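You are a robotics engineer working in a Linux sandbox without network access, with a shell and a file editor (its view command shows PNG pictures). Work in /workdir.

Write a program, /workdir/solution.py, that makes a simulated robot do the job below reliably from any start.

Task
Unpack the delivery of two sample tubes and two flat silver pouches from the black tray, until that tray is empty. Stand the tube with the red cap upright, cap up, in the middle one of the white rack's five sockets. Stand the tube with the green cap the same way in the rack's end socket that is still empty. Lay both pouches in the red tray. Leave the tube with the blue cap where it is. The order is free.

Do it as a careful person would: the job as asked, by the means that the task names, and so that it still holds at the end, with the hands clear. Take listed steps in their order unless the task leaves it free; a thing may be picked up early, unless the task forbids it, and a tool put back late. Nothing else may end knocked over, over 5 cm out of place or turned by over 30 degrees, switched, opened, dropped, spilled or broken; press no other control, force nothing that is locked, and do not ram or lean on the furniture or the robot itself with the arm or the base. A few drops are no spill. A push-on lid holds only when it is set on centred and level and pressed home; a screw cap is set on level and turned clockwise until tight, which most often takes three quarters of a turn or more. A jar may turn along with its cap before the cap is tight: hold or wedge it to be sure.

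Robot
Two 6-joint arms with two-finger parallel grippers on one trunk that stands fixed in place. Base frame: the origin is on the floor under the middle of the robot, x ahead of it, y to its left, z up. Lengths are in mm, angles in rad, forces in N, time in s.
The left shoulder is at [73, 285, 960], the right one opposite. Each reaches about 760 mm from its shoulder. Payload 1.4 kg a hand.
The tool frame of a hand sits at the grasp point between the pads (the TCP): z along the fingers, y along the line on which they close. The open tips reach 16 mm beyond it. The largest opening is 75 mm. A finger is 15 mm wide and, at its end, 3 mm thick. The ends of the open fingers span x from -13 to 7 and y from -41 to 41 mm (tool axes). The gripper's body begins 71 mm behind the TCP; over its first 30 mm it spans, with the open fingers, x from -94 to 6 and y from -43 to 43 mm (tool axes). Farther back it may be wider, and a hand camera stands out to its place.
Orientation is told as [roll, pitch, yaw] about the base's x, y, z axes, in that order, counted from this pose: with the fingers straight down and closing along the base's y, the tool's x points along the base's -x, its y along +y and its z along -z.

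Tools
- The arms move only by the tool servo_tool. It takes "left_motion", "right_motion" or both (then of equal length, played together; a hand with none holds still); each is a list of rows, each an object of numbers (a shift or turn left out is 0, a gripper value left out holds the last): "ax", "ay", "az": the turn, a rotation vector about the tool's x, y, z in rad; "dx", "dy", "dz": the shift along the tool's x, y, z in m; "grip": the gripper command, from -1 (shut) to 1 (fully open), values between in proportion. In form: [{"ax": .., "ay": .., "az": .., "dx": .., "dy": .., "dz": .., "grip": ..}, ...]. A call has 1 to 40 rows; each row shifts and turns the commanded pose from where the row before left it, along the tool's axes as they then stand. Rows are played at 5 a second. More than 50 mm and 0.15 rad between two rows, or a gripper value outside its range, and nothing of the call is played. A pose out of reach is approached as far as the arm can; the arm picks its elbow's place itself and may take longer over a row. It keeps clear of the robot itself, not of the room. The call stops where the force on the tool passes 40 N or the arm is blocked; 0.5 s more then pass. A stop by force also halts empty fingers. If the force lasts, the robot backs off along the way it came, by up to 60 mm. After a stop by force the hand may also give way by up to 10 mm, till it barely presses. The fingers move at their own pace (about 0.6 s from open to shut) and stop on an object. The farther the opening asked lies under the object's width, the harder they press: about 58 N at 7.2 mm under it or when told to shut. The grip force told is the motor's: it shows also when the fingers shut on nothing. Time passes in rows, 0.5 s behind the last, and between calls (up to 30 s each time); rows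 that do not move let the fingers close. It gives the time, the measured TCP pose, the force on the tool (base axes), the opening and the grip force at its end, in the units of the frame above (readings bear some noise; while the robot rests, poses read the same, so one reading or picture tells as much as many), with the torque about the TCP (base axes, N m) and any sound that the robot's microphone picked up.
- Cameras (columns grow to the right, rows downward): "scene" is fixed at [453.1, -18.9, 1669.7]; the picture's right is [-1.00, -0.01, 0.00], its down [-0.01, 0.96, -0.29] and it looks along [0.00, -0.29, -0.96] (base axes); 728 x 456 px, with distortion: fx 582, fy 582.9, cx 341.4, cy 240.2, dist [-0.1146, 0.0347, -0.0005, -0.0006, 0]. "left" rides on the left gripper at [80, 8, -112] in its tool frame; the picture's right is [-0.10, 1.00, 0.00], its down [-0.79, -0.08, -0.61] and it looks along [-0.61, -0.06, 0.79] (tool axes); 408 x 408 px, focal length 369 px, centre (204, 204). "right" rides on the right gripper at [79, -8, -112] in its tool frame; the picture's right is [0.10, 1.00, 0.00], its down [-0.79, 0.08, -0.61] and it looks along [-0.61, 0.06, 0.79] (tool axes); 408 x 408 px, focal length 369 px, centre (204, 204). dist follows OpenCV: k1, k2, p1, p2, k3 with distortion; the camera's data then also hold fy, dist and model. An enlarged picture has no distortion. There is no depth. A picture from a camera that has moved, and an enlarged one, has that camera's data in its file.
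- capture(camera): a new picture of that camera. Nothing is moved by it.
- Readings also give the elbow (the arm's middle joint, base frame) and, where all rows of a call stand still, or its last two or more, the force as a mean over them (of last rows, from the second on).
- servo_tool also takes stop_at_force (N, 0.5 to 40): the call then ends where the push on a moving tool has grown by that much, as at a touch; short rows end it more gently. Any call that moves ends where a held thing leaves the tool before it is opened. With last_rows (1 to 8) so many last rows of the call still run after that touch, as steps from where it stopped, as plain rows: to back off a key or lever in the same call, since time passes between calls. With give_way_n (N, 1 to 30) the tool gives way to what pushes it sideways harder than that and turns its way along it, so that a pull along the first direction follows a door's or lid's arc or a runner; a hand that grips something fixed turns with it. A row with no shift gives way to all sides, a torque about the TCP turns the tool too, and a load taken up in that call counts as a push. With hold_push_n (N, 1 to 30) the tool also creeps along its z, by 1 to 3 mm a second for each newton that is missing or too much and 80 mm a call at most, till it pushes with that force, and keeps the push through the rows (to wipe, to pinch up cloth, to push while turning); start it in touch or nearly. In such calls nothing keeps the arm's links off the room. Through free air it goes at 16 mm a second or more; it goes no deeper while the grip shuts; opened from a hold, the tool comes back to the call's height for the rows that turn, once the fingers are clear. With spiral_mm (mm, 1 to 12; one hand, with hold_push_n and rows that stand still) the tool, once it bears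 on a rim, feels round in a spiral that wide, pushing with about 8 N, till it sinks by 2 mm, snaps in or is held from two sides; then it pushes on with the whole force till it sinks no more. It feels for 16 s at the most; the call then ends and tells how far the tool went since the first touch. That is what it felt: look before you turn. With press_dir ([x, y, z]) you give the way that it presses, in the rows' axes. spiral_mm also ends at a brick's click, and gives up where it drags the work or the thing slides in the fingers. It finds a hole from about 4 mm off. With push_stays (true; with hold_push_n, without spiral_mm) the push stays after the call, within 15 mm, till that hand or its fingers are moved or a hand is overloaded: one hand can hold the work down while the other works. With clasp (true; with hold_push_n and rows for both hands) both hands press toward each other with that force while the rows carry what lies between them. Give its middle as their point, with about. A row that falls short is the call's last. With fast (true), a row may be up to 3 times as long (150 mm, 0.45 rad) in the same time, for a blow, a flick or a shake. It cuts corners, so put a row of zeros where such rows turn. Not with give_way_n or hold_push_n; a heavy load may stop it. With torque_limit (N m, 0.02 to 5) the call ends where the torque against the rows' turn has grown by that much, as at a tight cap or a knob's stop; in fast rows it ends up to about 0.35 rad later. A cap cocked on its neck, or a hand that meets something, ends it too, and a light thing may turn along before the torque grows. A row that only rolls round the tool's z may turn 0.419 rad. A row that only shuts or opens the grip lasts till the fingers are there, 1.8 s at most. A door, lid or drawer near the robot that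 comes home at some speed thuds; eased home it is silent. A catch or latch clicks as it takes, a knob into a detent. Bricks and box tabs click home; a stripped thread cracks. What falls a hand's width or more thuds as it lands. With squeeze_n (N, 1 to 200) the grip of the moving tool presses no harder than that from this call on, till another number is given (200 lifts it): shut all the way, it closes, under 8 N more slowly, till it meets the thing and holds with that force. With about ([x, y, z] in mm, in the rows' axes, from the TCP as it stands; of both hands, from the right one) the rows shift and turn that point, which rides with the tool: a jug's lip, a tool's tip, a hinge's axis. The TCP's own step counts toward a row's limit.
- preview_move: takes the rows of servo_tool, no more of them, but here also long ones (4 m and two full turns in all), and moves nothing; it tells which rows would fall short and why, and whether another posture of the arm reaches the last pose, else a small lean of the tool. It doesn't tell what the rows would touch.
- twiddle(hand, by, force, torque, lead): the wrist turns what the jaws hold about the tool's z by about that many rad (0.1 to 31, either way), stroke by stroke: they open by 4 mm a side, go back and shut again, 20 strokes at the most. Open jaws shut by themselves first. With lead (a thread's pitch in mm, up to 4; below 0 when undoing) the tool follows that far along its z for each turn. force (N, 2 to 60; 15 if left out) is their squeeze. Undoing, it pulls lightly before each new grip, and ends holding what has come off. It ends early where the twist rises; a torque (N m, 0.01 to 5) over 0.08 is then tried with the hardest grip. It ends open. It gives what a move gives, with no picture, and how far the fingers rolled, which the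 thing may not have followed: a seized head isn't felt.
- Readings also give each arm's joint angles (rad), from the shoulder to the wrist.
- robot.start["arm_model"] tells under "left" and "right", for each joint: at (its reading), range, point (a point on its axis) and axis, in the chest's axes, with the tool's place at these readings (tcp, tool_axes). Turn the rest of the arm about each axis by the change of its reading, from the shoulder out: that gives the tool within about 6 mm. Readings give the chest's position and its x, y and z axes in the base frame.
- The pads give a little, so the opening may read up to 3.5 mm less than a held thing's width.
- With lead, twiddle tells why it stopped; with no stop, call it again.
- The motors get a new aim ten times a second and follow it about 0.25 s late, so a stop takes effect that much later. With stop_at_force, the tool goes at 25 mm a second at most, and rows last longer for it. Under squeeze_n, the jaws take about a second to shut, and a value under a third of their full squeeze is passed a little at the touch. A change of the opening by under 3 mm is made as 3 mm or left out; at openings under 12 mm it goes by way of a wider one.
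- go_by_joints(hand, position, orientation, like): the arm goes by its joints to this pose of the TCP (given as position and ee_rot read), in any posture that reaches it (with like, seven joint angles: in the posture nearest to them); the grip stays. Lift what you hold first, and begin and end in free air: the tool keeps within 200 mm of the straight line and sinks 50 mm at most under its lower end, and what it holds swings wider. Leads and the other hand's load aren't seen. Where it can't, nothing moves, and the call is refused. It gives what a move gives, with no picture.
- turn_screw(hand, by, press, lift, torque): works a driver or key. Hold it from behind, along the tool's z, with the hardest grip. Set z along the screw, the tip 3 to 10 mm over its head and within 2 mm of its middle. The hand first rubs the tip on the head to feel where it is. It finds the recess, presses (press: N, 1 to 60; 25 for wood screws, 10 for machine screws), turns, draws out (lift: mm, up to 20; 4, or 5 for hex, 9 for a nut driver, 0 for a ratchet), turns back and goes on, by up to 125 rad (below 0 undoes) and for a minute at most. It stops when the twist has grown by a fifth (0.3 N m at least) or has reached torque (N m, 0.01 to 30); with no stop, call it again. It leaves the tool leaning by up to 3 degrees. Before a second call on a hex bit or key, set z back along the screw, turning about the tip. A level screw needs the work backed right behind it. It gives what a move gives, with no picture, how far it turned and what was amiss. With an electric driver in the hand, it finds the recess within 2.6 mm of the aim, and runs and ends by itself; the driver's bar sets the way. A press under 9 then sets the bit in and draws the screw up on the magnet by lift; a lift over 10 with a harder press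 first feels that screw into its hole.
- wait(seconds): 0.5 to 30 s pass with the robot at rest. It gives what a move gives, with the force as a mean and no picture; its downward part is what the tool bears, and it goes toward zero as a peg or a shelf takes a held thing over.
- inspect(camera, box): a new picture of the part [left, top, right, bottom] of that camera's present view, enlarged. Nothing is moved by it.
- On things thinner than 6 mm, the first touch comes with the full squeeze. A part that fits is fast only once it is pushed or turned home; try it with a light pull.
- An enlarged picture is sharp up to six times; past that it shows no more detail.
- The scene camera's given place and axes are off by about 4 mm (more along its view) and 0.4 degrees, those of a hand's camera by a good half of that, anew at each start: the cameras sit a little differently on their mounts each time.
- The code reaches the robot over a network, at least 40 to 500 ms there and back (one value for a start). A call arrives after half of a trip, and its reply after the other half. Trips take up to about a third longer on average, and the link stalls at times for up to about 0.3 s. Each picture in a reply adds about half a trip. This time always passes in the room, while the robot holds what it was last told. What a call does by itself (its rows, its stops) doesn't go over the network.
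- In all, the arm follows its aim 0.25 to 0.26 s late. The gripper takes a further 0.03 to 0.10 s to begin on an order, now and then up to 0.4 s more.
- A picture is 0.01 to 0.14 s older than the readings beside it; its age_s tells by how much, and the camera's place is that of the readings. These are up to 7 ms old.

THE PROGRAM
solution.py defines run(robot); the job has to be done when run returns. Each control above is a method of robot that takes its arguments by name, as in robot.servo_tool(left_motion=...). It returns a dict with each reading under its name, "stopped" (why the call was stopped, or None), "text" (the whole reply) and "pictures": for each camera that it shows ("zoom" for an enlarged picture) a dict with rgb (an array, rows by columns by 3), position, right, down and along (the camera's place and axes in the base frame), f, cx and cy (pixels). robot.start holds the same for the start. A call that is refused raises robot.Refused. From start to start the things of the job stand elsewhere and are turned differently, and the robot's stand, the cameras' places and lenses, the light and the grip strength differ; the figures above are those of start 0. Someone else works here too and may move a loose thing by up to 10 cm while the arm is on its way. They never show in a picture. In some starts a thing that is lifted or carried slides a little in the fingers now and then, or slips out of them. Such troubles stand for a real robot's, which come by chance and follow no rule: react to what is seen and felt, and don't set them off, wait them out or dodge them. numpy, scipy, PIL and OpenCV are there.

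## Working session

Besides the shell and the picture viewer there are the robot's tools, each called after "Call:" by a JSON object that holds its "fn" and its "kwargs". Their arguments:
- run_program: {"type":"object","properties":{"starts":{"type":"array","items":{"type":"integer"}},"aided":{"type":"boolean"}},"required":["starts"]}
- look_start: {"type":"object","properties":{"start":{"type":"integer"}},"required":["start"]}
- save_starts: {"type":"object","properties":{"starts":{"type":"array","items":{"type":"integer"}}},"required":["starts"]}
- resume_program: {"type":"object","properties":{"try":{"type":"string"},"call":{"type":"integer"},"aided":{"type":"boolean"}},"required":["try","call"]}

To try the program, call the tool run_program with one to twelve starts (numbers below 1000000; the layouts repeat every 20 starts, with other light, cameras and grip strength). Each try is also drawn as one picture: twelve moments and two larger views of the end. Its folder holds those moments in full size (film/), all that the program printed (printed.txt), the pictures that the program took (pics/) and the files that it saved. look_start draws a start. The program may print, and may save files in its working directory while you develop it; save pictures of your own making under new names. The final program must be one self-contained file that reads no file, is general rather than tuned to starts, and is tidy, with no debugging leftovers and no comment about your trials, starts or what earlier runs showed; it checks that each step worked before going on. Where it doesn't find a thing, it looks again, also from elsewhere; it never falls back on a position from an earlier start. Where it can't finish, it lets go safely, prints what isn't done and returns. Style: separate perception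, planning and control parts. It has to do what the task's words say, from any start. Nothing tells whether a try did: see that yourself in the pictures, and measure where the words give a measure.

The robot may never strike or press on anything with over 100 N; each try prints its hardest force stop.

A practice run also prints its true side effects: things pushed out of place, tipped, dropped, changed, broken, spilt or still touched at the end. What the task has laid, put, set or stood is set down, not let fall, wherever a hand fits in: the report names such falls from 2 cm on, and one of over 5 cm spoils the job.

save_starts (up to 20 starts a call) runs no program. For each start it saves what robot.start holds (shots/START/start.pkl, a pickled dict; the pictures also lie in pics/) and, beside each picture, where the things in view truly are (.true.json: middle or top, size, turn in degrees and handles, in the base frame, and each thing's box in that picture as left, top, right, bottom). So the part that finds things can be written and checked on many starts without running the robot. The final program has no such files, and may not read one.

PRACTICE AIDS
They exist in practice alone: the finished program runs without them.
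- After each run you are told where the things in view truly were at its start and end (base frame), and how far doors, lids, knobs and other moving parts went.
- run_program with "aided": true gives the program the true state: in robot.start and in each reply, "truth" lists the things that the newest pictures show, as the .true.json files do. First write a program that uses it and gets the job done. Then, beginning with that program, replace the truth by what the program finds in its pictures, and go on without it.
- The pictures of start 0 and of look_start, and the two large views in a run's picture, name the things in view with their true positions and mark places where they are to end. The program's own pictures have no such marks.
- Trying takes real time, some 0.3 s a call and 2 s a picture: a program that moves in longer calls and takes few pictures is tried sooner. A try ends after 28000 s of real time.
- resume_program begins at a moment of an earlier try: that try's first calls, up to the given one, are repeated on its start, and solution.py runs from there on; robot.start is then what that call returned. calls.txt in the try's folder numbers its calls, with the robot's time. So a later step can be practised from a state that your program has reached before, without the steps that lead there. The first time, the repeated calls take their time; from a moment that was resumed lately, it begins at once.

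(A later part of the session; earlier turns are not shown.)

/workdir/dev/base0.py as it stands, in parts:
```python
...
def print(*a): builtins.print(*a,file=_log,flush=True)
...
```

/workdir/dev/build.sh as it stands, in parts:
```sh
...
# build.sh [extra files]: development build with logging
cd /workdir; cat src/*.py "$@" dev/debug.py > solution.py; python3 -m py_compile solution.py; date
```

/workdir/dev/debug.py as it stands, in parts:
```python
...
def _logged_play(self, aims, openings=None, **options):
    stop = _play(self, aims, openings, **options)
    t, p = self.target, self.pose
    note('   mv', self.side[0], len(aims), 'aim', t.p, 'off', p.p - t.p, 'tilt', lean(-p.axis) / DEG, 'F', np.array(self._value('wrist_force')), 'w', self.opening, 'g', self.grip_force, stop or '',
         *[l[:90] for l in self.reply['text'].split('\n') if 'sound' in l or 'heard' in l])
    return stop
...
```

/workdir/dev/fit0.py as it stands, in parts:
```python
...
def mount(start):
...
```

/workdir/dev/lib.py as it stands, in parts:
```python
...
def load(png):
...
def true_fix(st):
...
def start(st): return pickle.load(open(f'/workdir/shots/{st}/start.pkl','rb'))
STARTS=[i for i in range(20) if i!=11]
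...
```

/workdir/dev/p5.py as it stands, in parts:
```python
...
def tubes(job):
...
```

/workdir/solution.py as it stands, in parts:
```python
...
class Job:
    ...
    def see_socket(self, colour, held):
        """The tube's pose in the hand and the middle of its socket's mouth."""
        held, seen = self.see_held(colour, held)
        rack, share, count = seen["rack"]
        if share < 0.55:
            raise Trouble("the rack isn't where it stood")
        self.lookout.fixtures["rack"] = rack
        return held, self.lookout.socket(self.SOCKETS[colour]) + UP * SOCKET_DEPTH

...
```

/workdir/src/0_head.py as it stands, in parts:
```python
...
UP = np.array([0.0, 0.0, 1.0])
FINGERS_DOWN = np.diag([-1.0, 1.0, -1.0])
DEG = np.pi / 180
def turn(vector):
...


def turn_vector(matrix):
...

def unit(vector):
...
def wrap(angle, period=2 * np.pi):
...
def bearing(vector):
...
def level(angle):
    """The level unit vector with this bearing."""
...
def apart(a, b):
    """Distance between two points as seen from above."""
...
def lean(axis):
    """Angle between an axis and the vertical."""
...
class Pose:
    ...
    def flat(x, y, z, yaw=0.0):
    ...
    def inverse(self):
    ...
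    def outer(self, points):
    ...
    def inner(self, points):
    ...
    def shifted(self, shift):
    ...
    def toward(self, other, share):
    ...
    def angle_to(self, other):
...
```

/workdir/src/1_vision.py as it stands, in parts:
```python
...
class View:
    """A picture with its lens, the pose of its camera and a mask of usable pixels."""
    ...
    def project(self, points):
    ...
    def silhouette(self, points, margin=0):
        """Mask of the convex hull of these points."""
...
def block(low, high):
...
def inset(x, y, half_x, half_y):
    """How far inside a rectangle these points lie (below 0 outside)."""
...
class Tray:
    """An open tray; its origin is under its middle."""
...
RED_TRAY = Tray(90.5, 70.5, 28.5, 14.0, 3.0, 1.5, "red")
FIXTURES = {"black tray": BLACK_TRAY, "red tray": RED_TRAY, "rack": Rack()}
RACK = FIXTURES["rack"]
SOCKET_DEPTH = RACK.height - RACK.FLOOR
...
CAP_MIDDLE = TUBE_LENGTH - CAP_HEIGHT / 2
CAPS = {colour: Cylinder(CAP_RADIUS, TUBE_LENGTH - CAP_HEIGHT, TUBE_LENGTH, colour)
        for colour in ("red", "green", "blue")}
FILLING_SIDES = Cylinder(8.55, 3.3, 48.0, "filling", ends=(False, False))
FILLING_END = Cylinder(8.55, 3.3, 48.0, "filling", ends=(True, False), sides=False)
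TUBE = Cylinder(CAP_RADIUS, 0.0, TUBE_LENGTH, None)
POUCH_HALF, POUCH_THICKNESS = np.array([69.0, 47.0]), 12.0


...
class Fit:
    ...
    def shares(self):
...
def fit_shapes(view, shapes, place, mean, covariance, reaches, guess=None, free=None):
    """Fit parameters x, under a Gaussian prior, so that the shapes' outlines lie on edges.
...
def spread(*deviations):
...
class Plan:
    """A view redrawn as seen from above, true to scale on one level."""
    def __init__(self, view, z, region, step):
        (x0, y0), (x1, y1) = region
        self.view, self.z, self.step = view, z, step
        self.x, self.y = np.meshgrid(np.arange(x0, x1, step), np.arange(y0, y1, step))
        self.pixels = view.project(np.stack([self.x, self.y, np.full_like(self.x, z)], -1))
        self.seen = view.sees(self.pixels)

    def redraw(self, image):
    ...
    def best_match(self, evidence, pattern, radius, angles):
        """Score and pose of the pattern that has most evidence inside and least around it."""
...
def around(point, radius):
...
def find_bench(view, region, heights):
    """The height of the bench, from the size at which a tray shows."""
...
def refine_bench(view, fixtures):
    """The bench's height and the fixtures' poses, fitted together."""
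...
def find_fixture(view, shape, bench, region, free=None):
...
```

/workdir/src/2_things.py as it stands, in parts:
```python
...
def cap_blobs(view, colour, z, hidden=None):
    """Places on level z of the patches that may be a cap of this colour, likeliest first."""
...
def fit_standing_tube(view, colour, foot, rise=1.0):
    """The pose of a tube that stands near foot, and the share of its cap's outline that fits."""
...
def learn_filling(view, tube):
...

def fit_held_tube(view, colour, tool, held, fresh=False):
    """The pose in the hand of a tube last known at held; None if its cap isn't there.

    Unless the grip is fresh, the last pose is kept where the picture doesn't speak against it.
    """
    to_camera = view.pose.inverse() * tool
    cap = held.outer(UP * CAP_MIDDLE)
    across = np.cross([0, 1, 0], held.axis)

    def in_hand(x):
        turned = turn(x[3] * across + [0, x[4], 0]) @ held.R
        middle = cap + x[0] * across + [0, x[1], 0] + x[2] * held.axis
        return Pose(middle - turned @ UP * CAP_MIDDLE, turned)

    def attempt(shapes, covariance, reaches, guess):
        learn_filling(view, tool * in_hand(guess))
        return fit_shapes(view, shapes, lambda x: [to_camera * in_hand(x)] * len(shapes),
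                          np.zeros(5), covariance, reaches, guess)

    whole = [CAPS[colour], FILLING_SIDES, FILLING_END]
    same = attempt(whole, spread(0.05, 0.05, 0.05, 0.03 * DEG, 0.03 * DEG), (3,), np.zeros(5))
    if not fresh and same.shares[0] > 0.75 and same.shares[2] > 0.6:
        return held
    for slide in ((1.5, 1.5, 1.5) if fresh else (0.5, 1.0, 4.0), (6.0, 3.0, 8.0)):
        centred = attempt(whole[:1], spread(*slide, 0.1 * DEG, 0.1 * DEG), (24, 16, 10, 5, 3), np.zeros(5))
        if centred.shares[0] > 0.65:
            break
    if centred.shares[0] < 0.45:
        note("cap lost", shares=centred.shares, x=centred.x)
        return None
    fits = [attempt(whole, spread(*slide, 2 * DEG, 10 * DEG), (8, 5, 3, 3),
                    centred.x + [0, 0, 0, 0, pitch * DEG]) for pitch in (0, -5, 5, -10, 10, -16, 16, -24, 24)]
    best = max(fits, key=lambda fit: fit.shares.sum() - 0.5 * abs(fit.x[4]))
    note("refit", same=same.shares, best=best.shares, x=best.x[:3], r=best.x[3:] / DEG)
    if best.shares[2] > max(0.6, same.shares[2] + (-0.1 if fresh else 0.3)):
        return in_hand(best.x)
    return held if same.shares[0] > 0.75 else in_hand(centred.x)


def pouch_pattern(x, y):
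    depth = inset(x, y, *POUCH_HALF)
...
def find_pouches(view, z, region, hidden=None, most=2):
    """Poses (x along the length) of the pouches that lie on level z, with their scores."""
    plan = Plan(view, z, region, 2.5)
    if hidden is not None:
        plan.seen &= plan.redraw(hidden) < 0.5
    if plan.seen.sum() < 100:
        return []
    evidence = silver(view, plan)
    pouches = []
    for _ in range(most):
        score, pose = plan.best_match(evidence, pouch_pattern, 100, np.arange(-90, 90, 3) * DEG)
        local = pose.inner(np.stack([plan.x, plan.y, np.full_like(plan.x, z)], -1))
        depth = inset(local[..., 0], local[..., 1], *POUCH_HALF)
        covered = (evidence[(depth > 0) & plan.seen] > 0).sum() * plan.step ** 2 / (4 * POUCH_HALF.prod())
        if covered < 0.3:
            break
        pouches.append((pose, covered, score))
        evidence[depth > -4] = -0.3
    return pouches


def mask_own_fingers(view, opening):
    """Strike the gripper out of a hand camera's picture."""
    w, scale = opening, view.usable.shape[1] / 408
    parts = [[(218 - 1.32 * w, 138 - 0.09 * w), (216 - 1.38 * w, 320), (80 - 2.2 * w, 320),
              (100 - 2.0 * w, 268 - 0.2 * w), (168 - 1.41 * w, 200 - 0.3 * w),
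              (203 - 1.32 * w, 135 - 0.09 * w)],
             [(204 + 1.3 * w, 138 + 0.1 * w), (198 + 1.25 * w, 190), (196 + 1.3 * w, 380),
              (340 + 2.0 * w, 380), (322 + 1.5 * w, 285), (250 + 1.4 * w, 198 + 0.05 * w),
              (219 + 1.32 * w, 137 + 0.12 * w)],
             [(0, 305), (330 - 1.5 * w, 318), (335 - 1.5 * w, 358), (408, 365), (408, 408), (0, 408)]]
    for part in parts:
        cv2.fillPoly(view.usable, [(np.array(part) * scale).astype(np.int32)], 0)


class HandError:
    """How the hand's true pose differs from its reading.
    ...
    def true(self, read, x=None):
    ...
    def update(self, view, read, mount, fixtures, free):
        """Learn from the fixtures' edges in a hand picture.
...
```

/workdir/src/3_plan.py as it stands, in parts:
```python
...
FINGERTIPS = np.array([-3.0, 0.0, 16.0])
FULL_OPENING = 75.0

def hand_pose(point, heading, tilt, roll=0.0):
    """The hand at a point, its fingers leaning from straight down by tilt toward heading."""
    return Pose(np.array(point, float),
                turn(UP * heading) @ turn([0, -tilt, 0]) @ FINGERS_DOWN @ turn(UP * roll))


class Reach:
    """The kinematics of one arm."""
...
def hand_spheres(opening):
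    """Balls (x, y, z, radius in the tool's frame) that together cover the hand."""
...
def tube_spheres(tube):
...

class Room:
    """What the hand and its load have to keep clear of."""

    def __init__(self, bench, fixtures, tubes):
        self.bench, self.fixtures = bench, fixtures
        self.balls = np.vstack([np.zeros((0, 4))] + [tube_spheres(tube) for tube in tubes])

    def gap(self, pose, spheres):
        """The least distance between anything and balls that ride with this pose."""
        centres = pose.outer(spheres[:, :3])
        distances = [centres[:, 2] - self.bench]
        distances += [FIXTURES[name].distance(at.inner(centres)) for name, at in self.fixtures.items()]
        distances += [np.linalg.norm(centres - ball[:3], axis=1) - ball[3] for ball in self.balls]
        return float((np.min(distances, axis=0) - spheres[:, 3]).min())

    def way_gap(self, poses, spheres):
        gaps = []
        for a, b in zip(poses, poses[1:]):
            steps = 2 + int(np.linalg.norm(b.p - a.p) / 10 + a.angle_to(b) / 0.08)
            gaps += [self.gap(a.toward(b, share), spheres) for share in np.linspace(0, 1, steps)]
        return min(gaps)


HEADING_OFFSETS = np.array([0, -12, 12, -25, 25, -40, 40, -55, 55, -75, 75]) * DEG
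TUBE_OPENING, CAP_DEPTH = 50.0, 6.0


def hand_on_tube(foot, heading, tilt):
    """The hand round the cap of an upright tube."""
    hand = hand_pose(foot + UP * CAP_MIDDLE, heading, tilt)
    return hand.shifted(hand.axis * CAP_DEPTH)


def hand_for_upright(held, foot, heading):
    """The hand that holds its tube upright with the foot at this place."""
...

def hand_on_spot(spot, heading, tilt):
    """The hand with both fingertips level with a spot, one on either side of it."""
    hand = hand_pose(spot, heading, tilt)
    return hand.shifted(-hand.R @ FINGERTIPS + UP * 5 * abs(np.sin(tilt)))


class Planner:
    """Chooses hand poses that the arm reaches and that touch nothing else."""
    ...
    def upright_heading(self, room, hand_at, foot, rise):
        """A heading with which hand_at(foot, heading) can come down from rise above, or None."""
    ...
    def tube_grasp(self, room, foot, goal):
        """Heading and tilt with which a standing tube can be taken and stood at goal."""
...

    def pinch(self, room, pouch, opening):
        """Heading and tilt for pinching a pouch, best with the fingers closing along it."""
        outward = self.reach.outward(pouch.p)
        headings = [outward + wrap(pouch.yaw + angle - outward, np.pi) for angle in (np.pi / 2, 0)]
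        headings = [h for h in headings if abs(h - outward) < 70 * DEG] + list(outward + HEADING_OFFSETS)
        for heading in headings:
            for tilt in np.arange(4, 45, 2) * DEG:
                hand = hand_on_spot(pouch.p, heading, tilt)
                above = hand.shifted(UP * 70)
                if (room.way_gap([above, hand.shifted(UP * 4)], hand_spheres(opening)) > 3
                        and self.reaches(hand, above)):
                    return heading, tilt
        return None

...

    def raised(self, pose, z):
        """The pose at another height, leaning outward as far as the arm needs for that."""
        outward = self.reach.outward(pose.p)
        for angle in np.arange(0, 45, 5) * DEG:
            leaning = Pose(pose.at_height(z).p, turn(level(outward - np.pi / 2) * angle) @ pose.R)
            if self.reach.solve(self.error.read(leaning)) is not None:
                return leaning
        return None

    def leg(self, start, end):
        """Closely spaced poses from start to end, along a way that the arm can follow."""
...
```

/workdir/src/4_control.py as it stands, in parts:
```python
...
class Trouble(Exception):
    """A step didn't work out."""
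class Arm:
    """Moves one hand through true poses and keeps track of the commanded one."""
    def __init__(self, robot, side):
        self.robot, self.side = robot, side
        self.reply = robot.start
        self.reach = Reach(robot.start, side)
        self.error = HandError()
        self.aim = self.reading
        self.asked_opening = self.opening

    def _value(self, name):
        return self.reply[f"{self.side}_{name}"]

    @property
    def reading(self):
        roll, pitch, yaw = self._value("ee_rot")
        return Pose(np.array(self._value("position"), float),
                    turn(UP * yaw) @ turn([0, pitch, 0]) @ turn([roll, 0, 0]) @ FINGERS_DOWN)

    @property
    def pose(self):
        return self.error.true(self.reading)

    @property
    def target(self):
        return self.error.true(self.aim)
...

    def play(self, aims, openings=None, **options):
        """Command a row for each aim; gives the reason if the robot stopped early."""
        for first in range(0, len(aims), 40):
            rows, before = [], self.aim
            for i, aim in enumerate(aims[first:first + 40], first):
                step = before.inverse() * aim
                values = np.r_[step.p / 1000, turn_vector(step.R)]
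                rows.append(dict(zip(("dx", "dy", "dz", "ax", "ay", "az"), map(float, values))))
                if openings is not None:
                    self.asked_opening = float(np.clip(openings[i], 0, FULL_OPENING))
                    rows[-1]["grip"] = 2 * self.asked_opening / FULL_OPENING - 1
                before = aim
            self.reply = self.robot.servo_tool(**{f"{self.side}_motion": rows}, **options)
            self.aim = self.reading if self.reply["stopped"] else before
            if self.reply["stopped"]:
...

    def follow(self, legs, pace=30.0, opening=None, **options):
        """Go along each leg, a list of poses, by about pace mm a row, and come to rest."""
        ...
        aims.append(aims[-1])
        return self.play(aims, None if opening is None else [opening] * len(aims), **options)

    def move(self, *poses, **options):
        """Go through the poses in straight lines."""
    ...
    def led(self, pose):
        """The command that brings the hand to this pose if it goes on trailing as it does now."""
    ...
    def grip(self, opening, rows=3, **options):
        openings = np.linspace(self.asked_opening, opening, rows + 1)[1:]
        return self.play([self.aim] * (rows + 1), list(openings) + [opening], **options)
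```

```bash
cd /workdir && cp -r src src_old && python3 - <<'P'
import re
p='src/2_things.py'; s=open(p).read()
a=s.index('def fit_held_tube'); b=s.index('def mask_own_fingers')
s=s[:a]+'''def fit_held_tube(view, colour, tool, held, fresh=False):
    """The pose in the hand of a tube last known at held; None if its cap isn't there.

    The filling shows the tube's direction sharply only against a plain ground, as just after
    the grip. Later the cap's slide is followed, and the direction changes on a large swing only.
    """
    to_camera = view.pose.inverse() * tool
    cap = held.outer(UP * CAP_MIDDLE)
    across = np.cross([0, 1, 0], held.axis)

    def in_hand(x):
        turned = turn(x[3] * across + [0, x[4], 0]) @ held.R
        middle = cap + x[0] * across + [0, x[1], 0] + x[2] * held.axis
        return Pose(middle - turned @ UP * CAP_MIDDLE, turned)

    def attempt(shapes, covariance, reaches, guess):
        learn_filling(view, tool * in_hand(guess))
        return fit_shapes(view, shapes, lambda x: [to_camera * in_hand(x)] * len(shapes),
                          np.zeros(5), covariance, reaches, guess)

    whole, stiff = [CAPS[colour], FILLING_SIDES, FILLING_END], (0.03 * DEG, 0.03 * DEG)
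    slide = (2.0, 3.0, 2.0) if fresh else (0.5, 0.5, 4.0)
    slid = [attempt(whole[:1], spread(*slide, *stiff), reaches, np.zeros(5))
            for reaches in ((5, 3, 3), (24, 16, 10, 5, 3))]
    if max(fit.shares[0] for fit in slid) < 0.7:
        slide = (6.0, 3.0, 8.0)
        slid += [attempt(whole[:1], spread(*slide, *stiff), (24, 16, 10, 5, 3), -np.eye(5)[2] * drop)
                 for drop in (0, 7, 14)]
    slid = max(slid, key=lambda fit: fit.matched[0])
    note("slid", shares=slid.shares, x=slid.x[:3])
    if slid.shares[0] < 0.4:
        return None
    same = attempt(whole, spread(*slide, *stiff), (3,), slid.x)
    if not fresh and same.shares[0] > 0.75 and same.shares[2] > 0.5:
        return in_hand(slid.x)
    swung = max((attempt(whole, spread(*slide, 2 * DEG, 10 * DEG), (8, 5, 3, 3),
                         slid.x + [0, 0, 0, 0, pitch * DEG])
                 for pitch in (0, -5, 5, -10, 10, -16, 16, -24, 24)),
                key=lambda fit: fit.shares.sum() - 0.5 * abs(fit.x[4]))
    note("swung", same=same.shares, best=swung.shares, x=swung.x[:3], r=swung.x[3:] / DEG)
    if fresh:
        believed = swung.shares[2] > max(0.6, same.shares[2] - 0.1)
    else:
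        believed = abs(swung.x[4]) > 6 * DEG and swung.shares.sum() > same.shares.sum() + 0.5
    return in_hand(swung.x if believed else slid.x)


def silver(view):
    """Evidence, from -1 to 1, that a pixel shows foil or label."""
    red, green, blue = cv2.split(np.log(view.rgb + 8))
    bright = max(np.percentile(green[view.usable > 0], 90), np.log(150))
    grey = np.minimum(blue - red + 0.14, blue - green + 0.11)
    evidence = np.clip(np.minimum(4 * (green - bright + 0.7), 20 * grey), -1, 1)
    evidence[(blue - red > 0.5) & (blue - green > 0.45)] = 1
    return evidence


def silver_plan(view, z, region, hidden):
    """A plan of the region, and the evidence for foil on it."""
    plan = Plan(view, z, region, 2.5)
    plan.seen &= plan.redraw(hidden) < 0.5
    evidence = np.where(plan.seen, plan.redraw(silver(view)), -1).astype(np.float32)
    evidence = cv2.morphologyEx(evidence, cv2.MORPH_CLOSE, np.ones((5, 5), np.uint8))
    return plan, cv2.morphologyEx(evidence, cv2.MORPH_OPEN, np.ones((5, 5), np.uint8))


@dataclass
class Pouch:
    """Its pose has x along its length; size is the share of a flat pouch's area that shows."""
    pose: Pose
    size: float


def pouch_pattern(x, y):
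    depth = inset(x, y, *POUCH_HALF)
    return (depth > 0), (depth < -1) & (depth > -12)


def find_pouches(view, z, region, hidden):
    """The pouches, flat or folded, that lie on level z, likeliest first."""
    plan, evidence = silver_plan(view, z, region, hidden)
    pouches = []
    while len(pouches) < POUCH_COUNT and (evidence > 0).sum() * plan.step ** 2 > 0.2 * POUCH_AREA:
        _, pose = plan.best_match(evidence, pouch_pattern, 100, np.arange(-90, 90, 3) * DEG)
        local = pose.inner(plan.points)
        near = inset(local[..., 0], local[..., 1], *POUCH_HALF) > -4
        points = plan.points[near & (evidence > 0)]
        size = len(points) * plan.step ** 2 / POUCH_AREA
        if size < 0.2:
            break
        if size < 0.8 and plan.seen[near].mean() > 0.85:
            length = np.linalg.eigh(np.cov(points[:, :2].T))[1][:, 1]
            pose = Pose.flat(*points.mean(0), bearing(length))
        pouches.append(Pouch(pose, size))
        evidence[near] = -0.3
    return pouches


def tray_load(view, tray, hidden):
    """Spots of the foil in the red tray and of what reaches out from it, in the tray's frame."""
    plan, evidence = silver_plan(view, tray.p[2] + 22, around(tray.p, 220), hidden)
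    local = tray.inner(plan.points)
    _, patches = cv2.connectedComponents((evidence > 0).astype(np.uint8))
    inside = inset(local[..., 0], local[..., 1], *RED_TRAY.half) > 12
    return local[np.isin(patches, patches[inside & (evidence > 0)])]


'''+s[b:]
open(p,'w').write(s)

p='src/1_vision.py'; s=open(p).read()
s=s.replace('''POUCH_HALF, POUCH_THICKNESS = np.array([69.0, 47.0]), 12.0
''','''POUCH_HALF, POUCH_THICKNESS, POUCH_COUNT = np.array([69.0, 47.0]), 12.0, 2
POUCH_AREA = 4 * POUCH_HALF.prod()
''')
s=s.replace('''        self.pixels = view.project(np.stack([self.x, self.y, np.full_like(self.x, z)], -1))
''','''        self.points = np.stack([self.x, self.y, np.full_like(self.x, z)], -1)
        self.pixels = view.project(self.points)
''')
open(p,'w').write(s)

p='src/3_plan.py'; s=open(p).read()
s=s.replace('''def hand_pose(point, heading, tilt, roll=0.0):
    """The hand at a point, its fingers leaning from straight down by tilt toward heading."""
    return Pose(np.array(point, float),
                turn(UP * heading) @ turn([0, -tilt, 0]) @ FINGERS_DOWN @ turn(UP * roll))
''','''def hand_pose(point, heading, tilt, bank=0.0):
    """The hand at a point, its fingers leaning by tilt toward heading and by bank to its left."""
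    return Pose(np.array(point, float),
                turn(UP * heading) @ turn([bank, 0, 0]) @ turn([0, -tilt, 0]) @ FINGERS_DOWN)
''')
s=s.replace('''class Room:''','''def pouch_spheres(pouch):
    """Balls that cover a pouch as it hangs from the fingers."""
    return np.array([[*pouch.outer([x, 0, -22]), 36] for x in (-40, 0, 40)])


class Room:''')
s=s.replace('''def hand_on_spot(spot, heading, tilt):
    """The hand with both fingertips level with a spot, one on either side of it."""
    hand = hand_pose(spot, heading, tilt)
''','''def hand_on_spot(spot, heading, tilt, bank=0.0):
    """The hand with its fingertips level with a spot, one on either side of it."""
    hand = hand_pose(spot, heading, tilt, bank)
''')
a=s.index('    def pinch('); b=s.index('    def raised(')
s=s[:a]+'''    def standing_spot(self, room, held, pouches):
        """A free spot on the black tray's floor to stand a held tube on, and the heading for it."""
        tray = room.fixtures["black tray"]
        steps = np.arange(-100, 101, 25)
        spots = [tray.outer([x, y, Tray.FLOOR]) for x in steps for y in steps]
        spots = [spot for spot in spots
                 if all(inset(*pouch.pose.inner(spot)[:2], *POUCH_HALF) < -28 for pouch in pouches)
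                 and room.gap(Pose(spot), np.array([[0, 0, 70, 0]])) > 45]
        for spot in sorted(spots, key=lambda spot: abs(apart(spot, self.reach.shoulder) - EASY_RADIUS)):
            heading = self.upright_heading(room, lambda foot, h: hand_for_upright(held, foot, h), spot, 45)
            if heading is not None:
                return spot, heading
        return None

    def first_free(self, room, hands, opening, least_gap):
        """The first of these hands that can come down from above with its fingers this far open."""
        spheres = hand_spheres(opening)
        for hand in hands:
            above = hand.shifted(UP * 45)
            if (self.reaches(hand) and room.way_gap([above, hand.shifted(UP * 6)], spheres) > least_gap
                    and self.reaches(above)):
                return hand
        return None

    def pinch(self, room, spot, length):
        """The hand that pinches a pouch at a spot, best closing square to its length's bearing."""
        outward = self.reach.outward(spot)
        choices = []
        for heading in length + np.arange(0, 360, 10) * DEG:
            skew, off = abs(wrap(heading - length, np.pi)), abs(wrap(heading - outward))
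            for tilt in np.arange(0, 41, 2) * DEG:
                cost = skew + 0.3 * tilt + 2 * max(tilt - 22 * DEG, 0) + 0.05 * off
                if off < 105 * DEG:
                    choices.append((cost, heading, tilt))
        hands = (hand_on_spot(spot, heading, tilt) for _, heading, tilt in sorted(choices))
        return self.first_free(room, hands, FULL_OPENING, 2)

    def laying(self, room, spot, length, held):
        """The hand that lays a pouch on a spot, nearly level and nearly along this bearing."""
        outward = self.reach.outward(spot)
        level_hand = Pose(np.zeros(3), held.R.T)
        twist = bearing(np.cross(level_hand.R[:, 1], UP))
        level_tilt = np.arcsin(level_hand.axis @ level(twist))
        choices = []
        for aligned in length + twist + np.array([0, np.pi]):
            for skew in np.arange(-30, 31, 10) * DEG:
                off = abs(wrap(aligned + skew - outward))
                for tilt in np.arange(-12, 37, 4) * DEG:
                    for bank in np.arange(-15, 16, 5) * DEG:
                        cost = abs(skew) + 0.7 * abs(tilt - level_tilt) + 1.5 * abs(bank) + 0.03 * off
                        if off < 105 * DEG:
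                            choices.append((cost, aligned + skew, tilt, bank))
        hands = (hand_on_spot(spot, *angles) for _, *angles in sorted(choices))
        return self.first_free(room, hands, LAYING_OPENING, 0)

'''+s[b:]
s=s.replace('''TUBE_OPENING, CAP_DEPTH = 50.0, 6.0
''','''TUBE_OPENING, CAP_DEPTH = 50.0, 6.0
LAYING_OPENING = 68.0
EASY_RADIUS = 440.0
''')
s=s.replace('''def hand_on_tube(''','''def fingertips(hand):
    """The spot between the fingertips' lowest corners."""
    return hand.outer(FINGERTIPS) - UP * 5 * abs(hand.R[2, 0])


def hand_on_tube(''')
s=s.replace('''    return hand.shifted(-hand.R @ FINGERTIPS + UP * 5 * abs(np.sin(tilt)))
''','''    return hand.shifted(hand.p - fingertips(hand))
''')
open(p,'w').write(s)

p='src/4_control.py'; s=open(p).read()
a=s.index('    def play('); b=s.index('    def follow(')
s=s[:a]+'''    def _rows(self, aims, openings):
        """The rows for these aims; a step that is too long for one row is divided."""
        rows, before = [], self.aim
        for aim, opening in zip(aims, openings):
            parts = 1 + int(max(np.linalg.norm(aim.p - before.p) / 48, before.angle_to(aim) / 0.145))
            poses = [before.toward(aim, part / parts) for part in range(parts + 1)]
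            for a, b in zip(poses, poses[1:]):
                step = a.inverse() * b
                values = np.r_[step.p / 1000, turn_vector(step.R), 2 * opening / FULL_OPENING - 1]
                rows.append(dict(zip(("dx", "dy", "dz", "ax", "ay", "az", "grip"), map(float, values))))
            before = aim
        return rows

    def play(self, aims, openings, **options):
        """Command a row for each aim; gives the reason if the robot stopped early.

        A soft load comes and goes between the pads, so the rows go on where it is reported to
        have left; the caller checks the hold afterwards.
        """
        while len(aims):
            count = min(len(aims), 34)
            rows = self._rows(aims[:count], openings[:count])
            self.reply = self.robot.servo_tool(**{f"{self.side}_motion": rows}, **options)
            stop = self.reply["stopped"] or ("out of reach" if "out of reach" in self.reply["text"] else None)
            self.aim = self.reading if stop else aims[count - 1]
            if stop and "left the tool" not in stop:
                return stop
            if stop:
                gaps = [np.linalg.norm(aim.p - self.aim.p) + 200 * aim.angle_to(self.aim)
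                        + abs(opening - self.opening) for aim, opening in zip(aims[:count], openings)]
                count = 1 + int(np.argmin(gaps))
                if count == len(aims) > 1:
                    count -= 1
            self.asked_opening = float(openings[count - 1])
            aims, openings = aims[count:], openings[count:]
        return None

'''+s[b:]
s=s.replace('''        return self.play(aims, None if opening is None else [opening] * len(aims), **options)''','''        return self.play(aims, [self.asked_opening if opening is None else opening] * len(aims), **options)''')
s=s.replace('''        self.asked_opening = self.opening
''','''        self.asked_opening = min(self.opening, FULL_OPENING)
''')
s=s.replace('''        openings = np.linspace(self.asked_opening, opening, rows + 1)[1:]
''','''        openings = np.linspace(min(self.opening, FULL_OPENING), opening, rows + 1)[1:]
''')
s=s.replace('''    @property
    def grip_force(self):
        return float(self._value("grasp_force"))

''','')
open(p,'w').write(s)
p='dev/debug.py'; s=open(p).read()
s=s.replace("self.grip_force","self._value('grasp_force')")
open(p,'w').write(s)
P
git -C /workdir status >/dev/null 2>&1 || echo nogit
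cat > src/2z_lookout.py <<'P'


class Lookout:
    """Takes the pictures and keeps the places of the things."""

    def __init__(self, robot, arm):
        self.robot, self.arm = robot, arm
        self.mount = arm.reading.inverse() * View(robot.start["pictures"][arm.side]).pose
        x, y, z = arm.reach.shoulder
        self.region = (x + 200, y - 600), (x + 820, y + 450)
        self.heights = z + np.arange(-300, -40, 30)
        self.bench = None
        self.fixtures, self.tubes, self.pouches = {}, {}, []
        self.foil_in_tray = np.zeros((0, 3))
        self.free_end = None
        self.clutter = None

    def floor_under(self, point):
        for name, pose in self.fixtures.items():
            if inset(*pose.inner(point)[:2], *FIXTURES[name].half) > 0:
                return self.bench + FIXTURES[name].FLOOR
        return self.bench

    def socket(self, number):
        """The middle of a socket's floor, counted from the middle one toward the free end."""
        rack = self.fixtures["rack"]
        side = np.sign(rack.R[:, 0] @ self.free_end)
        return rack.outer([side * number * RACK.PITCH, 0, RACK.FLOOR])

    def covered(self, view, *names):
        """Mask of these fixtures in a picture."""
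        mask = np.zeros(view.usable.shape, bool)
        for name in names:
            if name in self.fixtures:
                mask |= view.silhouette(self.fixtures[name].outer(FIXTURES[name].hull), 3)
        return mask

    def covered_by_rack(self, view):
        """Mask of the rack and the tubes in a picture."""
        mask = self.covered(view, "rack")
        for tube in self.tubes.values():
            mask |= view.silhouette(tube.outer(TUBE.hull), 3)
        return mask

    def scene(self):
        return View(self.robot.capture(camera="scene")["pictures"]["scene"])

    def find_fixtures(self, view, names):
        for name in names:
            pose = find_fixture(view, FIXTURES[name], self.bench, self.region)
            if pose:
                self.fixtures[name] = pose

    def find_tubes(self, view, colours):
        for colour in colours:
            tube = self.standing_tube(view, colour)
            if tube:
                self.tubes[colour] = tube
        if self.free_end is None and "rack" in self.fixtures and "blue" in self.tubes:
            self.free_end = unit(self.fixtures["rack"].p - self.tubes["blue"].p)

    def standing_tube(self, view, colour):
        hidden = self.covered(view, "red tray") if colour == "red" else None
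        for cap in cap_blobs(view, colour, self.bench + Tray.FLOOR + CAP_MIDDLE, hidden)[:3]:
            tube, share = fit_standing_tube(view, colour, np.r_[cap[:2], self.floor_under(cap)])
            note("   cap", colour, tube=tube.p, share=share)
            if share > 0.6:
                return tube
        return None

    def pouches_in(self, view, region, hidden):
        return find_pouches(view, self.bench + POUCH_THICKNESS, region, hidden | self.covered_by_rack(view))

    def survey(self):
        """Find everything anew in a picture of the scene camera."""
        view = self.scene()
        first = self.bench is None
        self.fixtures, self.tubes, self.pouches = {}, {}, []
        if first:
            self.bench = find_bench(view, self.region, self.heights)
            if self.bench is None:
                return
        self.find_fixtures(view, FIXTURES)
        if first and self.fixtures:
            self.bench, self.fixtures = refine_bench(view, self.fixtures)
        self.find_tubes(view, CAPS)
        if self.clutter is None and "black tray" in self.fixtures:
            self.clutter = cv2.dilate((silver(view) > -0.5).astype(np.uint8), np.ones((5, 5))) > 0
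            self.clutter &= ~self.covered(view, "black tray", "red tray", "rack")
        if self.clutter is not None:
            clutter = self.clutter & ~self.covered(view, "black tray", "red tray")
            self.pouches = self.pouches_in(view, self.region, clutter | self.covered(view, "red tray"))
            if "red tray" in self.fixtures:
                self.foil_in_tray = tray_load(view, self.fixtures["red tray"],
                                              clutter | self.covered_by_rack(view))
        note("survey", bench=self.bench, fixtures=self.fixtures)
        note("      ", tubes={c: t.p for c, t in self.tubes.items()}, pouches=[(p.pose, p.size) for p in self.pouches], foil=len(self.foil_in_tray) * 6.25 / POUCH_AREA, out=(inset(*self.foil_in_tray.T[:2], *RED_TRAY.half) < 0).sum() * 6.25 / POUCH_AREA)

    def glance(self, load=None):
        """A hand picture, with its camera's pose corrected by the fixtures that it shows.

        load holds points, in the tool's frame, round what the hand carries. Gives the view,
        the hand's true pose and how well each fixture fits.
        """
        view = View(self.robot.capture(camera=self.arm.side)["pictures"][self.arm.side])
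        mask_own_fingers(view, self.arm.opening)
        read = view.pose * self.mount.inverse()
        view.pose = self.arm.error.true(read) * self.mount
        clear = np.ones(view.usable.shape, bool)
        for tube in self.tubes.values():
            clear &= ~view.silhouette(tube.outer(TUBE.hull), 4)
        if load is not None:
            clear &= ~view.silhouette(self.arm.error.true(read).outer(load), 4)
        free = {n: clear if n == "rack" else clear & ~self.covered(view, "rack") for n in self.fixtures}
        good, seen = self.arm.error.update(view, read, self.mount, self.fixtures, free)
        view.pose = self.arm.error.true(read) * self.mount
        note("glance", good=good, x=self.arm.error.x[:6], r=self.arm.error.x[6:] / DEG, seen={n: (round(s[1], 2), int(s[2])) for n, s in seen.items()})
        return view, self.arm.error.true(read), seen


P
cat > src/5_job.py <<'P'


# ----------------------------------------------------------------------------
# The job
# ----------------------------------------------------------------------------

SOCKETS = {"green": 2, "red": 0}


def note(*items, **named): pass
class Skill:
    """What all the handling steps share."""

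    def __init__(self, arm, lookout, planner):
        self.arm, self.lookout, self.planner = arm, lookout, planner

    def room(self, without=None):
        lookout = self.lookout
        return Room(lookout.bench, lookout.fixtures, [t for c, t in lookout.tubes.items() if c != without])

    def go(self, *poses, **options):
        stop = self.arm.move(*poses, **options)
        if stop:
            raise Trouble(stop)

    def travel(self, goal, load=np.zeros((0, 4)), **options):
        """Go to the goal round whatever is in the way of the hand and the balls of its load."""
        spheres = np.vstack([hand_spheres(max(self.arm.opening, options.get("opening", 0))), load])
        stop = self.arm.follow(self.planner.way(self.room(), self.arm.target, goal, spheres), **options)
        if stop:
            raise Trouble(stop)

    def rise(self, height, pace=20):
        """Go straight up until the fingertips are this far over the bench."""
        hand = self.arm.target
        missing = self.lookout.bench + height - fingertips(hand)[2]
        if missing > 0:
            top = self.planner.raised(hand, hand.p[2] + missing) or hand.shifted(UP * missing)
            self.arm.follow([self.planner.leg(hand, top)], pace=pace)


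class TubeSkill(Skill):
    """Takes a tube by its cap and stands it in the rack."""
    FEELERS = [(0, 0), (0, 0), (-2.5, 0), (2.5, 0), (0, 2), (0, -2)]

    def __init__(self, colour, *parts):
        super().__init__(*parts)
        self.colour, self.held = colour, None
        self.name = f"the tube with the {colour} cap"

    def done(self):
        lookout = self.lookout
        return (self.colour in lookout.tubes and "rack" in lookout.fixtures and lookout.free_end is not None
                and apart(lookout.tubes[self.colour].p, lookout.socket(SOCKETS[self.colour])) < 13)

    def possible(self):
        lookout = self.lookout
        return self.colour in lookout.tubes and "rack" in lookout.fixtures and lookout.free_end is not None

    def see_standing(self):
        view, _, _ = self.lookout.glance()
        tube = self.lookout.standing_tube(view, self.colour)
        if tube is None or apart(tube.p, self.lookout.tubes[self.colour].p) > 12:
            raise Trouble(f"{self.name} isn't where it was expected")
        self.lookout.tubes[self.colour] = tube
        return tube

    def see_held(self, fresh=False):
        """Renew the tube's pose in the hand; gives how well the fixtures fit."""
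        view, tool, seen = self.lookout.glance(self.held.outer(TUBE.hull))
        self.held = fit_held_tube(view, self.colour, tool, self.held, fresh) if self.arm.opening > 15 else None
        if self.held is None:
            raise Trouble(f"{self.name} isn't in the hand")
        note("held", held=self.held)
        return seen

    def see_mouth(self):
        """The middle of the mouth of the tube's socket."""
        rack, share, _ = self.see_held()["rack"]
        if share < 0.55:
            raise Trouble("the rack isn't where it stood")
        self.lookout.fixtures["rack"] = rack
        return self.lookout.socket(SOCKETS[self.colour]) + UP * SOCKET_DEPTH

    def take(self):
        arm, lookout = self.arm, self.lookout
        tube = lookout.tubes[self.colour]
        plan = self.planner.tube_grasp(self.room(without=self.colour), tube.p,
                                       lookout.socket(SOCKETS[self.colour]))
        if plan is None:
            raise Trouble(f"there is no way to grip {self.name}")
        heading, tilt = plan
        note("plan", heading=heading / DEG, tilt=tilt / DEG)
        self.travel(hand_on_tube(tube.p + UP * 50 - level(heading) * 25, heading, tilt), opening=FULL_OPENING)
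        grasp = hand_on_tube(self.see_standing().p, heading, tilt)
        self.go(grasp.shifted(UP * 35), grasp.shifted(UP * 6), pace=15, opening=TUBE_OPENING)
        grasp = hand_on_tube(self.see_standing().p, heading, tilt)
        self.go(arm.led(grasp.shifted(UP * 1.5)), pace=8)
        arm.grip(0, squeeze_n=25)
        self.held = arm.pose.inverse() * lookout.tubes.pop(self.colour)
        self.see_held(fresh=True)

    def lift(self):
        """Raise the tube's foot above the rack's top."""
        missing = self.lookout.bench + RACK.height + 22 - (self.arm.target * self.held).p[2]
        if missing > 0:
            self.go(self.arm.target.shifted(UP * missing), pace=15)

    def deliver(self):
        arm = self.arm
        socket = self.lookout.socket(SOCKETS[self.colour])
        mouth = socket + UP * SOCKET_DEPTH
        heading = self.planner.upright_heading(
            self.room(), lambda foot, h: hand_for_upright(self.held, foot, h), socket, 55)
        if heading is None:
            raise Trouble(f"there is no way to the socket for {self.name}")

        def over(height):
            return hand_for_upright(self.held, mouth + UP * height, heading)

        def foot():
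            return (arm.pose * self.held).p - mouth

        self.lift()
        aside = level(heading + np.sign(wrap(bearing(arm.pose.p - mouth) - heading)) * 145 * DEG) * 45
        self.travel(over(22).shifted(aside), tube_spheres(self.held), pace=22)
        for ahead, left in self.FEELERS:
            feeler = turn(UP * heading) @ [ahead, left, 0]
            mouth = self.see_mouth() + feeler
            self.go(over(30), over(7), pace=12)
            mouth = self.see_mouth() + feeler
            note("high", foot())
            self.go(arm.led(over(min(5, foot()[2] - 3))), pace=5)
            note("over", foot())
            self.go(arm.led(over(-14)), pace=6)
            note("in", foot())
            if foot()[2] < -7:
                break
            self.go(over(30), pace=10)
        else:
            raise Trouble(f"{self.name} won't go into its socket")
        self.go(arm.led(over(-SOCKET_DEPTH - 1)), pace=8)
        note("down", foot())
        if foot()[2] > 8 - SOCKET_DEPTH:
            raise Trouble(f"{self.name} doesn't reach the socket's floor")
        self.release(mouth - UP * SOCKET_DEPTH, heading)

    def release(self, foot, heading):
        """Let go of the standing tube, back off and see that it stays."""
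        self.arm.grip(TUBE_OPENING - 5, rows=4)
        self.held = None
        self.lookout.tubes[self.colour] = Pose(foot)
        hand = self.arm.target
        self.go(hand.shifted(UP * 30), hand.shifted(UP * 60 - level(heading) * 15), pace=20)
        self.see_standing()

    def withdraw(self):
        """Hold the tube over the black tray, out of the scene camera's way."""
        self.lift()
        self.see_held()
        spot, heading = self.free_spot()
        self.travel(hand_for_upright(self.held, spot + UP * 45, heading), tube_spheres(self.held), pace=22)
        return spot, heading

    def free_spot(self):
        plan = self.planner.standing_spot(self.room(), self.held, self.lookout.pouches)
        if plan is None:
            raise Trouble(f"there is no free spot for {self.name}")
        return plan

    def put_back(self):
        """Stand the tube on the black tray's floor."""
        spot, heading = self.withdraw()
        self.see_held(fresh=True)
        self.go(hand_for_upright(self.held, spot + UP * 8, heading), pace=12)
        self.go(self.arm.led(hand_for_upright(self.held, spot - UP * 4, heading)), pace=5)
        self.release(spot, heading)


class PouchSkill(Skill):
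    """Pinches up a pouch and lays it in the red tray."""
    name = "the pouches"
    CARRY_HEIGHT, SIDE_STEP = 160.0, 14.0

    def __init__(self, *parts):
        super().__init__(*parts)
        self.held, self.source, self.laid = None, None, 0

    def done(self):
        lookout = self.lookout
        return self.laid >= POUCH_COUNT and not lookout.pouches and len(lookout.foil_in_tray) > 0

    def possible(self):
        return bool(self.lookout.pouches) and "red tray" in self.lookout.fixtures

    def see_lying(self, pouch):
        view, _, _ = self.lookout.glance()
        found = self.lookout.pouches_in(view, around(pouch.pose.p, 90), np.zeros(view.usable.shape, bool))
        note("pouch", was=pouch.pose, found=[(p.pose, p.size) for p in found])
        if not any(apart(other.pose.p, pouch.pose.p) < 25 for other in found):
            raise Trouble("the pouch isn't where it lay")

    def check_hold(self):
        if self.arm.opening < 2.5:
            raise Trouble("the fingers have no firm hold of the pouch")

    def press(self, hand):
        """Press the fingertips into a pouch until they sink no more."""
        arm = self.arm
        self.go(hand.shifted(UP * 12), pace=10)
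        self.go(arm.led(hand.shifted(-UP * 3)), pace=4)
        for _ in range(4):
            height = arm.pose.p[2]
            note("pressed", arm.pose.p - hand.p)
            self.go(arm.target.shifted(-UP * 3), pace=4)
            if height - arm.pose.p[2] < 1 and arm.pose.p[2] - arm.target.p[2] > 12:
                break
        note("pressed", arm.pose.p - hand.p)

    def take(self):
        arm, lookout = self.arm, self.lookout
        self.laid = min(self.laid, POUCH_COUNT - len(lookout.pouches))
        pouch = min(lookout.pouches, key=lambda p: apart(p.pose.p, arm.reach.shoulder))
        spot = np.r_[pouch.pose.p[:2], lookout.floor_under(pouch.pose.p)]
        hand = self.planner.pinch(self.room(), spot, pouch.pose.yaw)
        if hand is None:
            raise Trouble("there is no way to pinch the pouch")
        note("pinch", hand=hand, tilt=lean(-hand.axis) / DEG)
        self.travel(self.planner.raised(hand, hand.p[2] + 80) or hand.shifted(UP * 45), opening=FULL_OPENING)
        self.see_lying(pouch)
        self.go(hand.shifted(UP * 45), pace=15)
        self.press(hand)
        self.held, self.source = hand.inverse() * pouch.pose, hand
        arm.grip(44, rows=5, squeeze_n=10)
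        arm.grip(14, rows=5)
        arm.grip(0, rows=2)
        note("closed", arm.pose.p - hand.p)
        self.check_hold()
        self.go(hand.shifted(UP * 45), pace=8)
        self.check_hold()

    def see_tray(self):
        bulk = self.held.outer(block((-75, -45, -25), (75, 45, 35)))
        _, _, seen = self.lookout.glance(bulk)
        _, share, count = seen["red tray"]
        if count > 10 and share < 0.5:
            raise Trouble("the red tray isn't where it stood")

    def deliver(self):
        lookout = self.lookout
        tray, foil = lookout.fixtures["red tray"], lookout.foil_in_tray
        side = -foil[:, 1].mean() if len(foil) else tray.inner(self.arm.reach.shoulder)[1]
        spot = tray.outer([0, np.copysign(self.SIDE_STEP, side), Tray.FLOOR])
        hand = self.planner.laying(self.room(), spot, tray.yaw, self.held)
        above = hand and self.planner.raised(hand, hand.p[2] + self.CARRY_HEIGHT)
        if above is None:
            raise Trouble("there is no way into the red tray")
        note("lay", hand=hand, tilt=lean(-hand.axis) / DEG)
        self.rise(self.CARRY_HEIGHT, pace=14)
        self.check_hold()
        self.travel(above, pouch_spheres(self.held), pace=22)
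        self.check_hold()
        self.see_tray()
        self.go(hand.shifted(UP * 65), pace=15)
        self.see_tray()
        self.set_down(hand.shifted(UP * (POUCH_THICKNESS if len(foil) else 0)), LAYING_OPENING)
        self.laid += 1

    def set_down(self, hand, opening):
        """Bring the pouch down on its ground and spread it by opening the fingers."""
        arm = self.arm
        self.go(hand.shifted(UP * 25), pace=10)
        self.go(arm.led(hand.shifted(UP * 7)), pace=5)
        note("laid", arm.pose.p - hand.p)
        arm.grip(opening, rows=10)
        self.held = None
        self.go(hand.shifted(UP * 28), pace=8)
        self.go(hand.shifted(UP * 70), pace=12, opening=FULL_OPENING)
        self.lookout.glance()

    def withdraw(self):
        """Hold the pouch over the place that it came from, out of the scene camera's way."""
        if apart(self.arm.target.p, self.source.p) > 30:
            self.rise(self.CARRY_HEIGHT, pace=14)
            self.travel(self.planner.raised(self.source, self.source.p[2] + self.CARRY_HEIGHT)
                        or self.source.shifted(UP * 45), pouch_spheres(self.held), pace=22)

    def put_back(self):
        self.withdraw()
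        self.set_down(self.source, FULL_OPENING)


class Job(Skill):
    """Chooses the next step from what the pictures show, until nothing is left to do."""
    MOST_FAILURES = 6

    def __init__(self, robot):
        arm = Arm(robot, "right")
        parts = arm, Lookout(robot, arm), Planner(arm.reach, arm.error)
        super().__init__(*parts)
        self.idle = Arm(robot, "left")
        self.setbacks = (Trouble, robot.Refused)
        self.tasks = [TubeSkill(colour, *parts) for colour in SOCKETS] + [PouchSkill(*parts)]

    def park(self, heading=-50 * DEG):
        pose = folded_hand(self.arm.reach, heading, 225, 70)
        if self.lookout.bench is None:
            self.arm.move(pose, pace=34, opening=FULL_OPENING)
        else:
            self.travel(pose, pace=34, opening=FULL_OPENING)

    def look_round(self):
        self.park()
        self.lookout.survey()

    def find_hand(self):
        """Learn the hand's true pose from a look at the rack and both trays."""
        rack = self.lookout.fixtures["rack"]
        heading = self.arm.reach.outward(rack.p)
        self.travel(hand_pose(rack.p - level(heading) * 90 + UP * 180, heading, 12 * DEG))
        self.lookout.glance()

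    def carry_out(self, task):
        if self.arm.error.seen_at is None:
            self.find_hand()
        task.take()
        try:
            task.deliver()
        except self.setbacks as setback:
            if task.held is None:
                raise
            print(f"Looking again: {setback}")
            note("TROUBLE", setback)
            task.withdraw()
            self.lookout.find_fixtures(self.lookout.scene(), FIXTURES)
            task.deliver()

    def let_go(self, task):
        """Set down whatever the hand still holds, and lift the hand clear."""
        try:
            if task.held is not None:
                task.put_back()
        except self.setbacks as setback:
            print(f"While letting go: {setback}")
            note("TROUBLE", setback)
        task.held = None
        self.arm.grip(max(self.arm.asked_opening, TUBE_OPENING - 5))
        self.rise(110)

    def run(self):
        if self.idle.pose.p[1] < 150:
            self.idle.move(folded_hand(self.idle.reach, -65 * DEG, 240, 90))
        self.look_round()
        turns = {task: self.MOST_FAILURES + 2 for task in self.tasks}
        while True:
            task = next((t for t in self.tasks if turns[t] and not t.done() and t.possible()), None)
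            if task is None:
                break
            turns[task] -= 1
            try:
                self.carry_out(task)
            except self.setbacks as setback:
                print(f"Starting afresh: {setback}")
                note("TROUBLE", setback)
                self.let_go(task)
            self.look_round()
        left = [task.name for task in self.tasks if not task.done()]
        print("Not in place: " + ", ".join(left) if left else "All is unpacked.")


def run(robot):
    Job(robot).run()
P
python3 - <<'P'
p='/workdir/src/3_plan.py'; s=open(p).read()
s=s.replace('''def fingertips(hand):''','''def folded_hand(reach, heading, radius, rise):
    """The hand drawn in toward its shoulder."""
    return hand_pose(reach.shoulder + level(heading) * radius + UP * rise, heading, 8 * DEG)


def fingertips(hand):''')
open(p,'w').write(s)
P
cat > /tmp/t1.py <<'P'
exec(open('/workdir/dev/lib.py').read())
for st in STARTS:
    s=start(st); f=true_fix(st); r=Reach(s,'right'); pl=Planner(r,HandError())
    b=f['black tray'].p; out=[]; rk=f['rack']
    room=Room(740,f,[Pose(rk.outer([x,0,5])) for x in (-80,0,80)]); t0=time.time()
    side=np.sign(f['red tray'].inner(r.shoulder)[1])
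    for dx,yaw in ((-65,-90),(65,-84)):
        p=np.array([b[0]+dx,b[1]-50,744.]); h=pl.pinch(room,p,yaw*DEG)
        hd=lambda h: bearing(np.cross(h.R[:,1],UP))
        held=h.inverse()*Pose.flat(*p[:2],752,yaw*DEG)
        tray=f['red tray']; l=pl.laying(room,tray.outer([0,14*side,4]),tray.yaw,held); side=-side
        pp=l*held
        up=pl.raised(l,l.p[2]+160); up0=pl.raised(h,h.p[2]+160)
        way=pl.way(room,up0,up,np.vstack([hand_spheres(20),pouch_spheres(held)]))
        out.append('pinch h%.0f t%.0f -> lay h%.0f t%.0f bank%.0f skew%.0f slope%.0f legs%d gap%.0f'%(hd(h)/DEG,lean(-h.axis)/DEG,hd(l)/DEG,lean(-l.axis)/DEG,np.arcsin(l.R[2,1])/DEG,wrap(pp.yaw-tray.yaw,np.pi)/DEG,lean(pp.axis)/DEG,len(way),min(room.way_gap(w,np.vstack([hand_spheres(20),pouch_spheres(held)])) for w in way)))
    print(st,' | '.join(out),'%.1fs'%(time.time()-t0))
P
ls src; python3 /tmp/t1.py
```

```text
nogit
0_head.py
1_vision.py
2_things.py
2z_lookout.py
3_plan.py
4_control.py
5_job.py
0 pinch h-90 t0 -> lay h94 t0 bank0 skew0 slope0 legs1 gap21 | pinch h-64 t36 -> lay h-66 t36 bank0 skew0 slope0 legs1 gap18 1.5s
1 pinch h-90 t0 -> lay h5 t12 bank0 skew0 slope12 legs1 gap16 | pinch h-64 t32 -> lay h25 t32 bank0 skew0 slope0 legs1 gap22 1.2s
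2 pinch h-90 t0 -> lay h-10 t4 bank0 skew0 slope4 legs1 gap18 | pinch h-84 t30 -> lay h-10 t28 bank0 skew0 slope2 legs1 gap24 0.4s
3 pinch h-90 t0 -> lay h-6 t0 bank0 skew-0 slope0 legs1 gap23 | pinch h-64 t36 -> lay h14 t36 bank0 skew-0 slope0 legs1 gap30 1.4s
4 pinch h-90 t0 -> lay h-85 t0 bank0 skew0 slope0 legs1 gap22 | pinch h-64 t36 -> lay h-65 t36 bank5 skew0 slope5 legs1 gap16 1.5s
5 pinch h-90 t0 -> lay h17 t0 bank0 skew0 slope0 legs1 gap22 | pinch h-84 t30 -> lay h17 t28 bank0 skew0 slope2 legs1 gap26 0.4s
6 pinch h-90 t0 -> lay h2 t0 bank0 skew0 slope0 legs1 gap21 | pinch h-74 t32 -> lay h12 t32 bank0 skew0 slope0 legs1 gap33 0.8s
7 pinch h-90 t0 -> lay h-9 t4 bank0 skew0 slope4 legs1 gap18 | pinch h-84 t22 -> lay h-9 t20 bank0 skew0 slope2 legs1 gap21 0.2s
8 pinch h-90 t0 -> lay h9 t0 bank0 skew0 slope0 legs1 gap21 | pinch h-84 t30 -> lay h9 t28 bank0 skew0 slope2 legs1 gap26 0.4s
9 pinch h-90 t0 -> lay h90 t0 bank0 skew0 slope0 legs1 gap19 | pinch h-64 t32 -> lay h-70 t32 bank0 skew-0 slope0 legs1 gap17 1.2s
10 pinch h-90 t0 -> lay h-8 t4 bank0 skew0 slope4 legs1 gap18 | pinch h-74 t32 -> lay h2 t32 bank0 skew0 slope0 legs1 gap24 0.8s
12 pinch h-90 t0 -> lay h-4 t12 bank0 skew0 slope12 legs1 gap13 | pinch h-64 t36 -> lay h16 t36 bank0 skew0 slope0 legs1 gap23 1.5s
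13 pinch h-90 t0 -> lay h13 t0 bank0 skew0 slope0 legs1 gap23 | pinch h-64 t36 -> lay h33 t36 bank0 skew0 slope0 legs1 gap27 1.5s
14 pinch h-90 t0 -> lay h-6 t0 bank0 skew-0 slope0 legs1 gap25 | pinch h-74 t32 -> lay h4 t32 bank0 skew-0 slope0 legs1 gap39 0.8s
15 pinch h-90 t0 -> lay h89 t0 bank0 skew0 slope0 legs1 gap23 | pinch h-84 t22 -> lay h89 t16 bank0 skew0 slope6 legs3 gap25 0.4s
16 pinch h-90 t0 -> lay h-3 t0 bank0 skew-0 slope0 legs1 gap19 | pinch h-84 t30 -> lay h-3 t28 bank0 skew-0 slope2 legs1 gap25 0.4s
17 pinch h-90 t0 -> lay h-0 t0 bank0 skew-0 slope0 legs1 gap22 | pinch h-84 t22 -> lay h-0 t20 bank0 skew-0 slope2 legs1 gap25 0.2s
18 pinch h-90 t0 -> lay h6 t8 bank0 skew0 slope8 legs1 gap15 | pinch h-84 t30 -> lay h6 t28 bank0 skew0 slope2 legs1 gap23 0.5s
19 pinch h-90 t0 -> lay h21 t4 bank0 skew0 slope4 legs1 gap21 | pinch h-64 t36 -> lay h41 t36 bank0 skew0 slope0 legs1 gap19 1.5s
```

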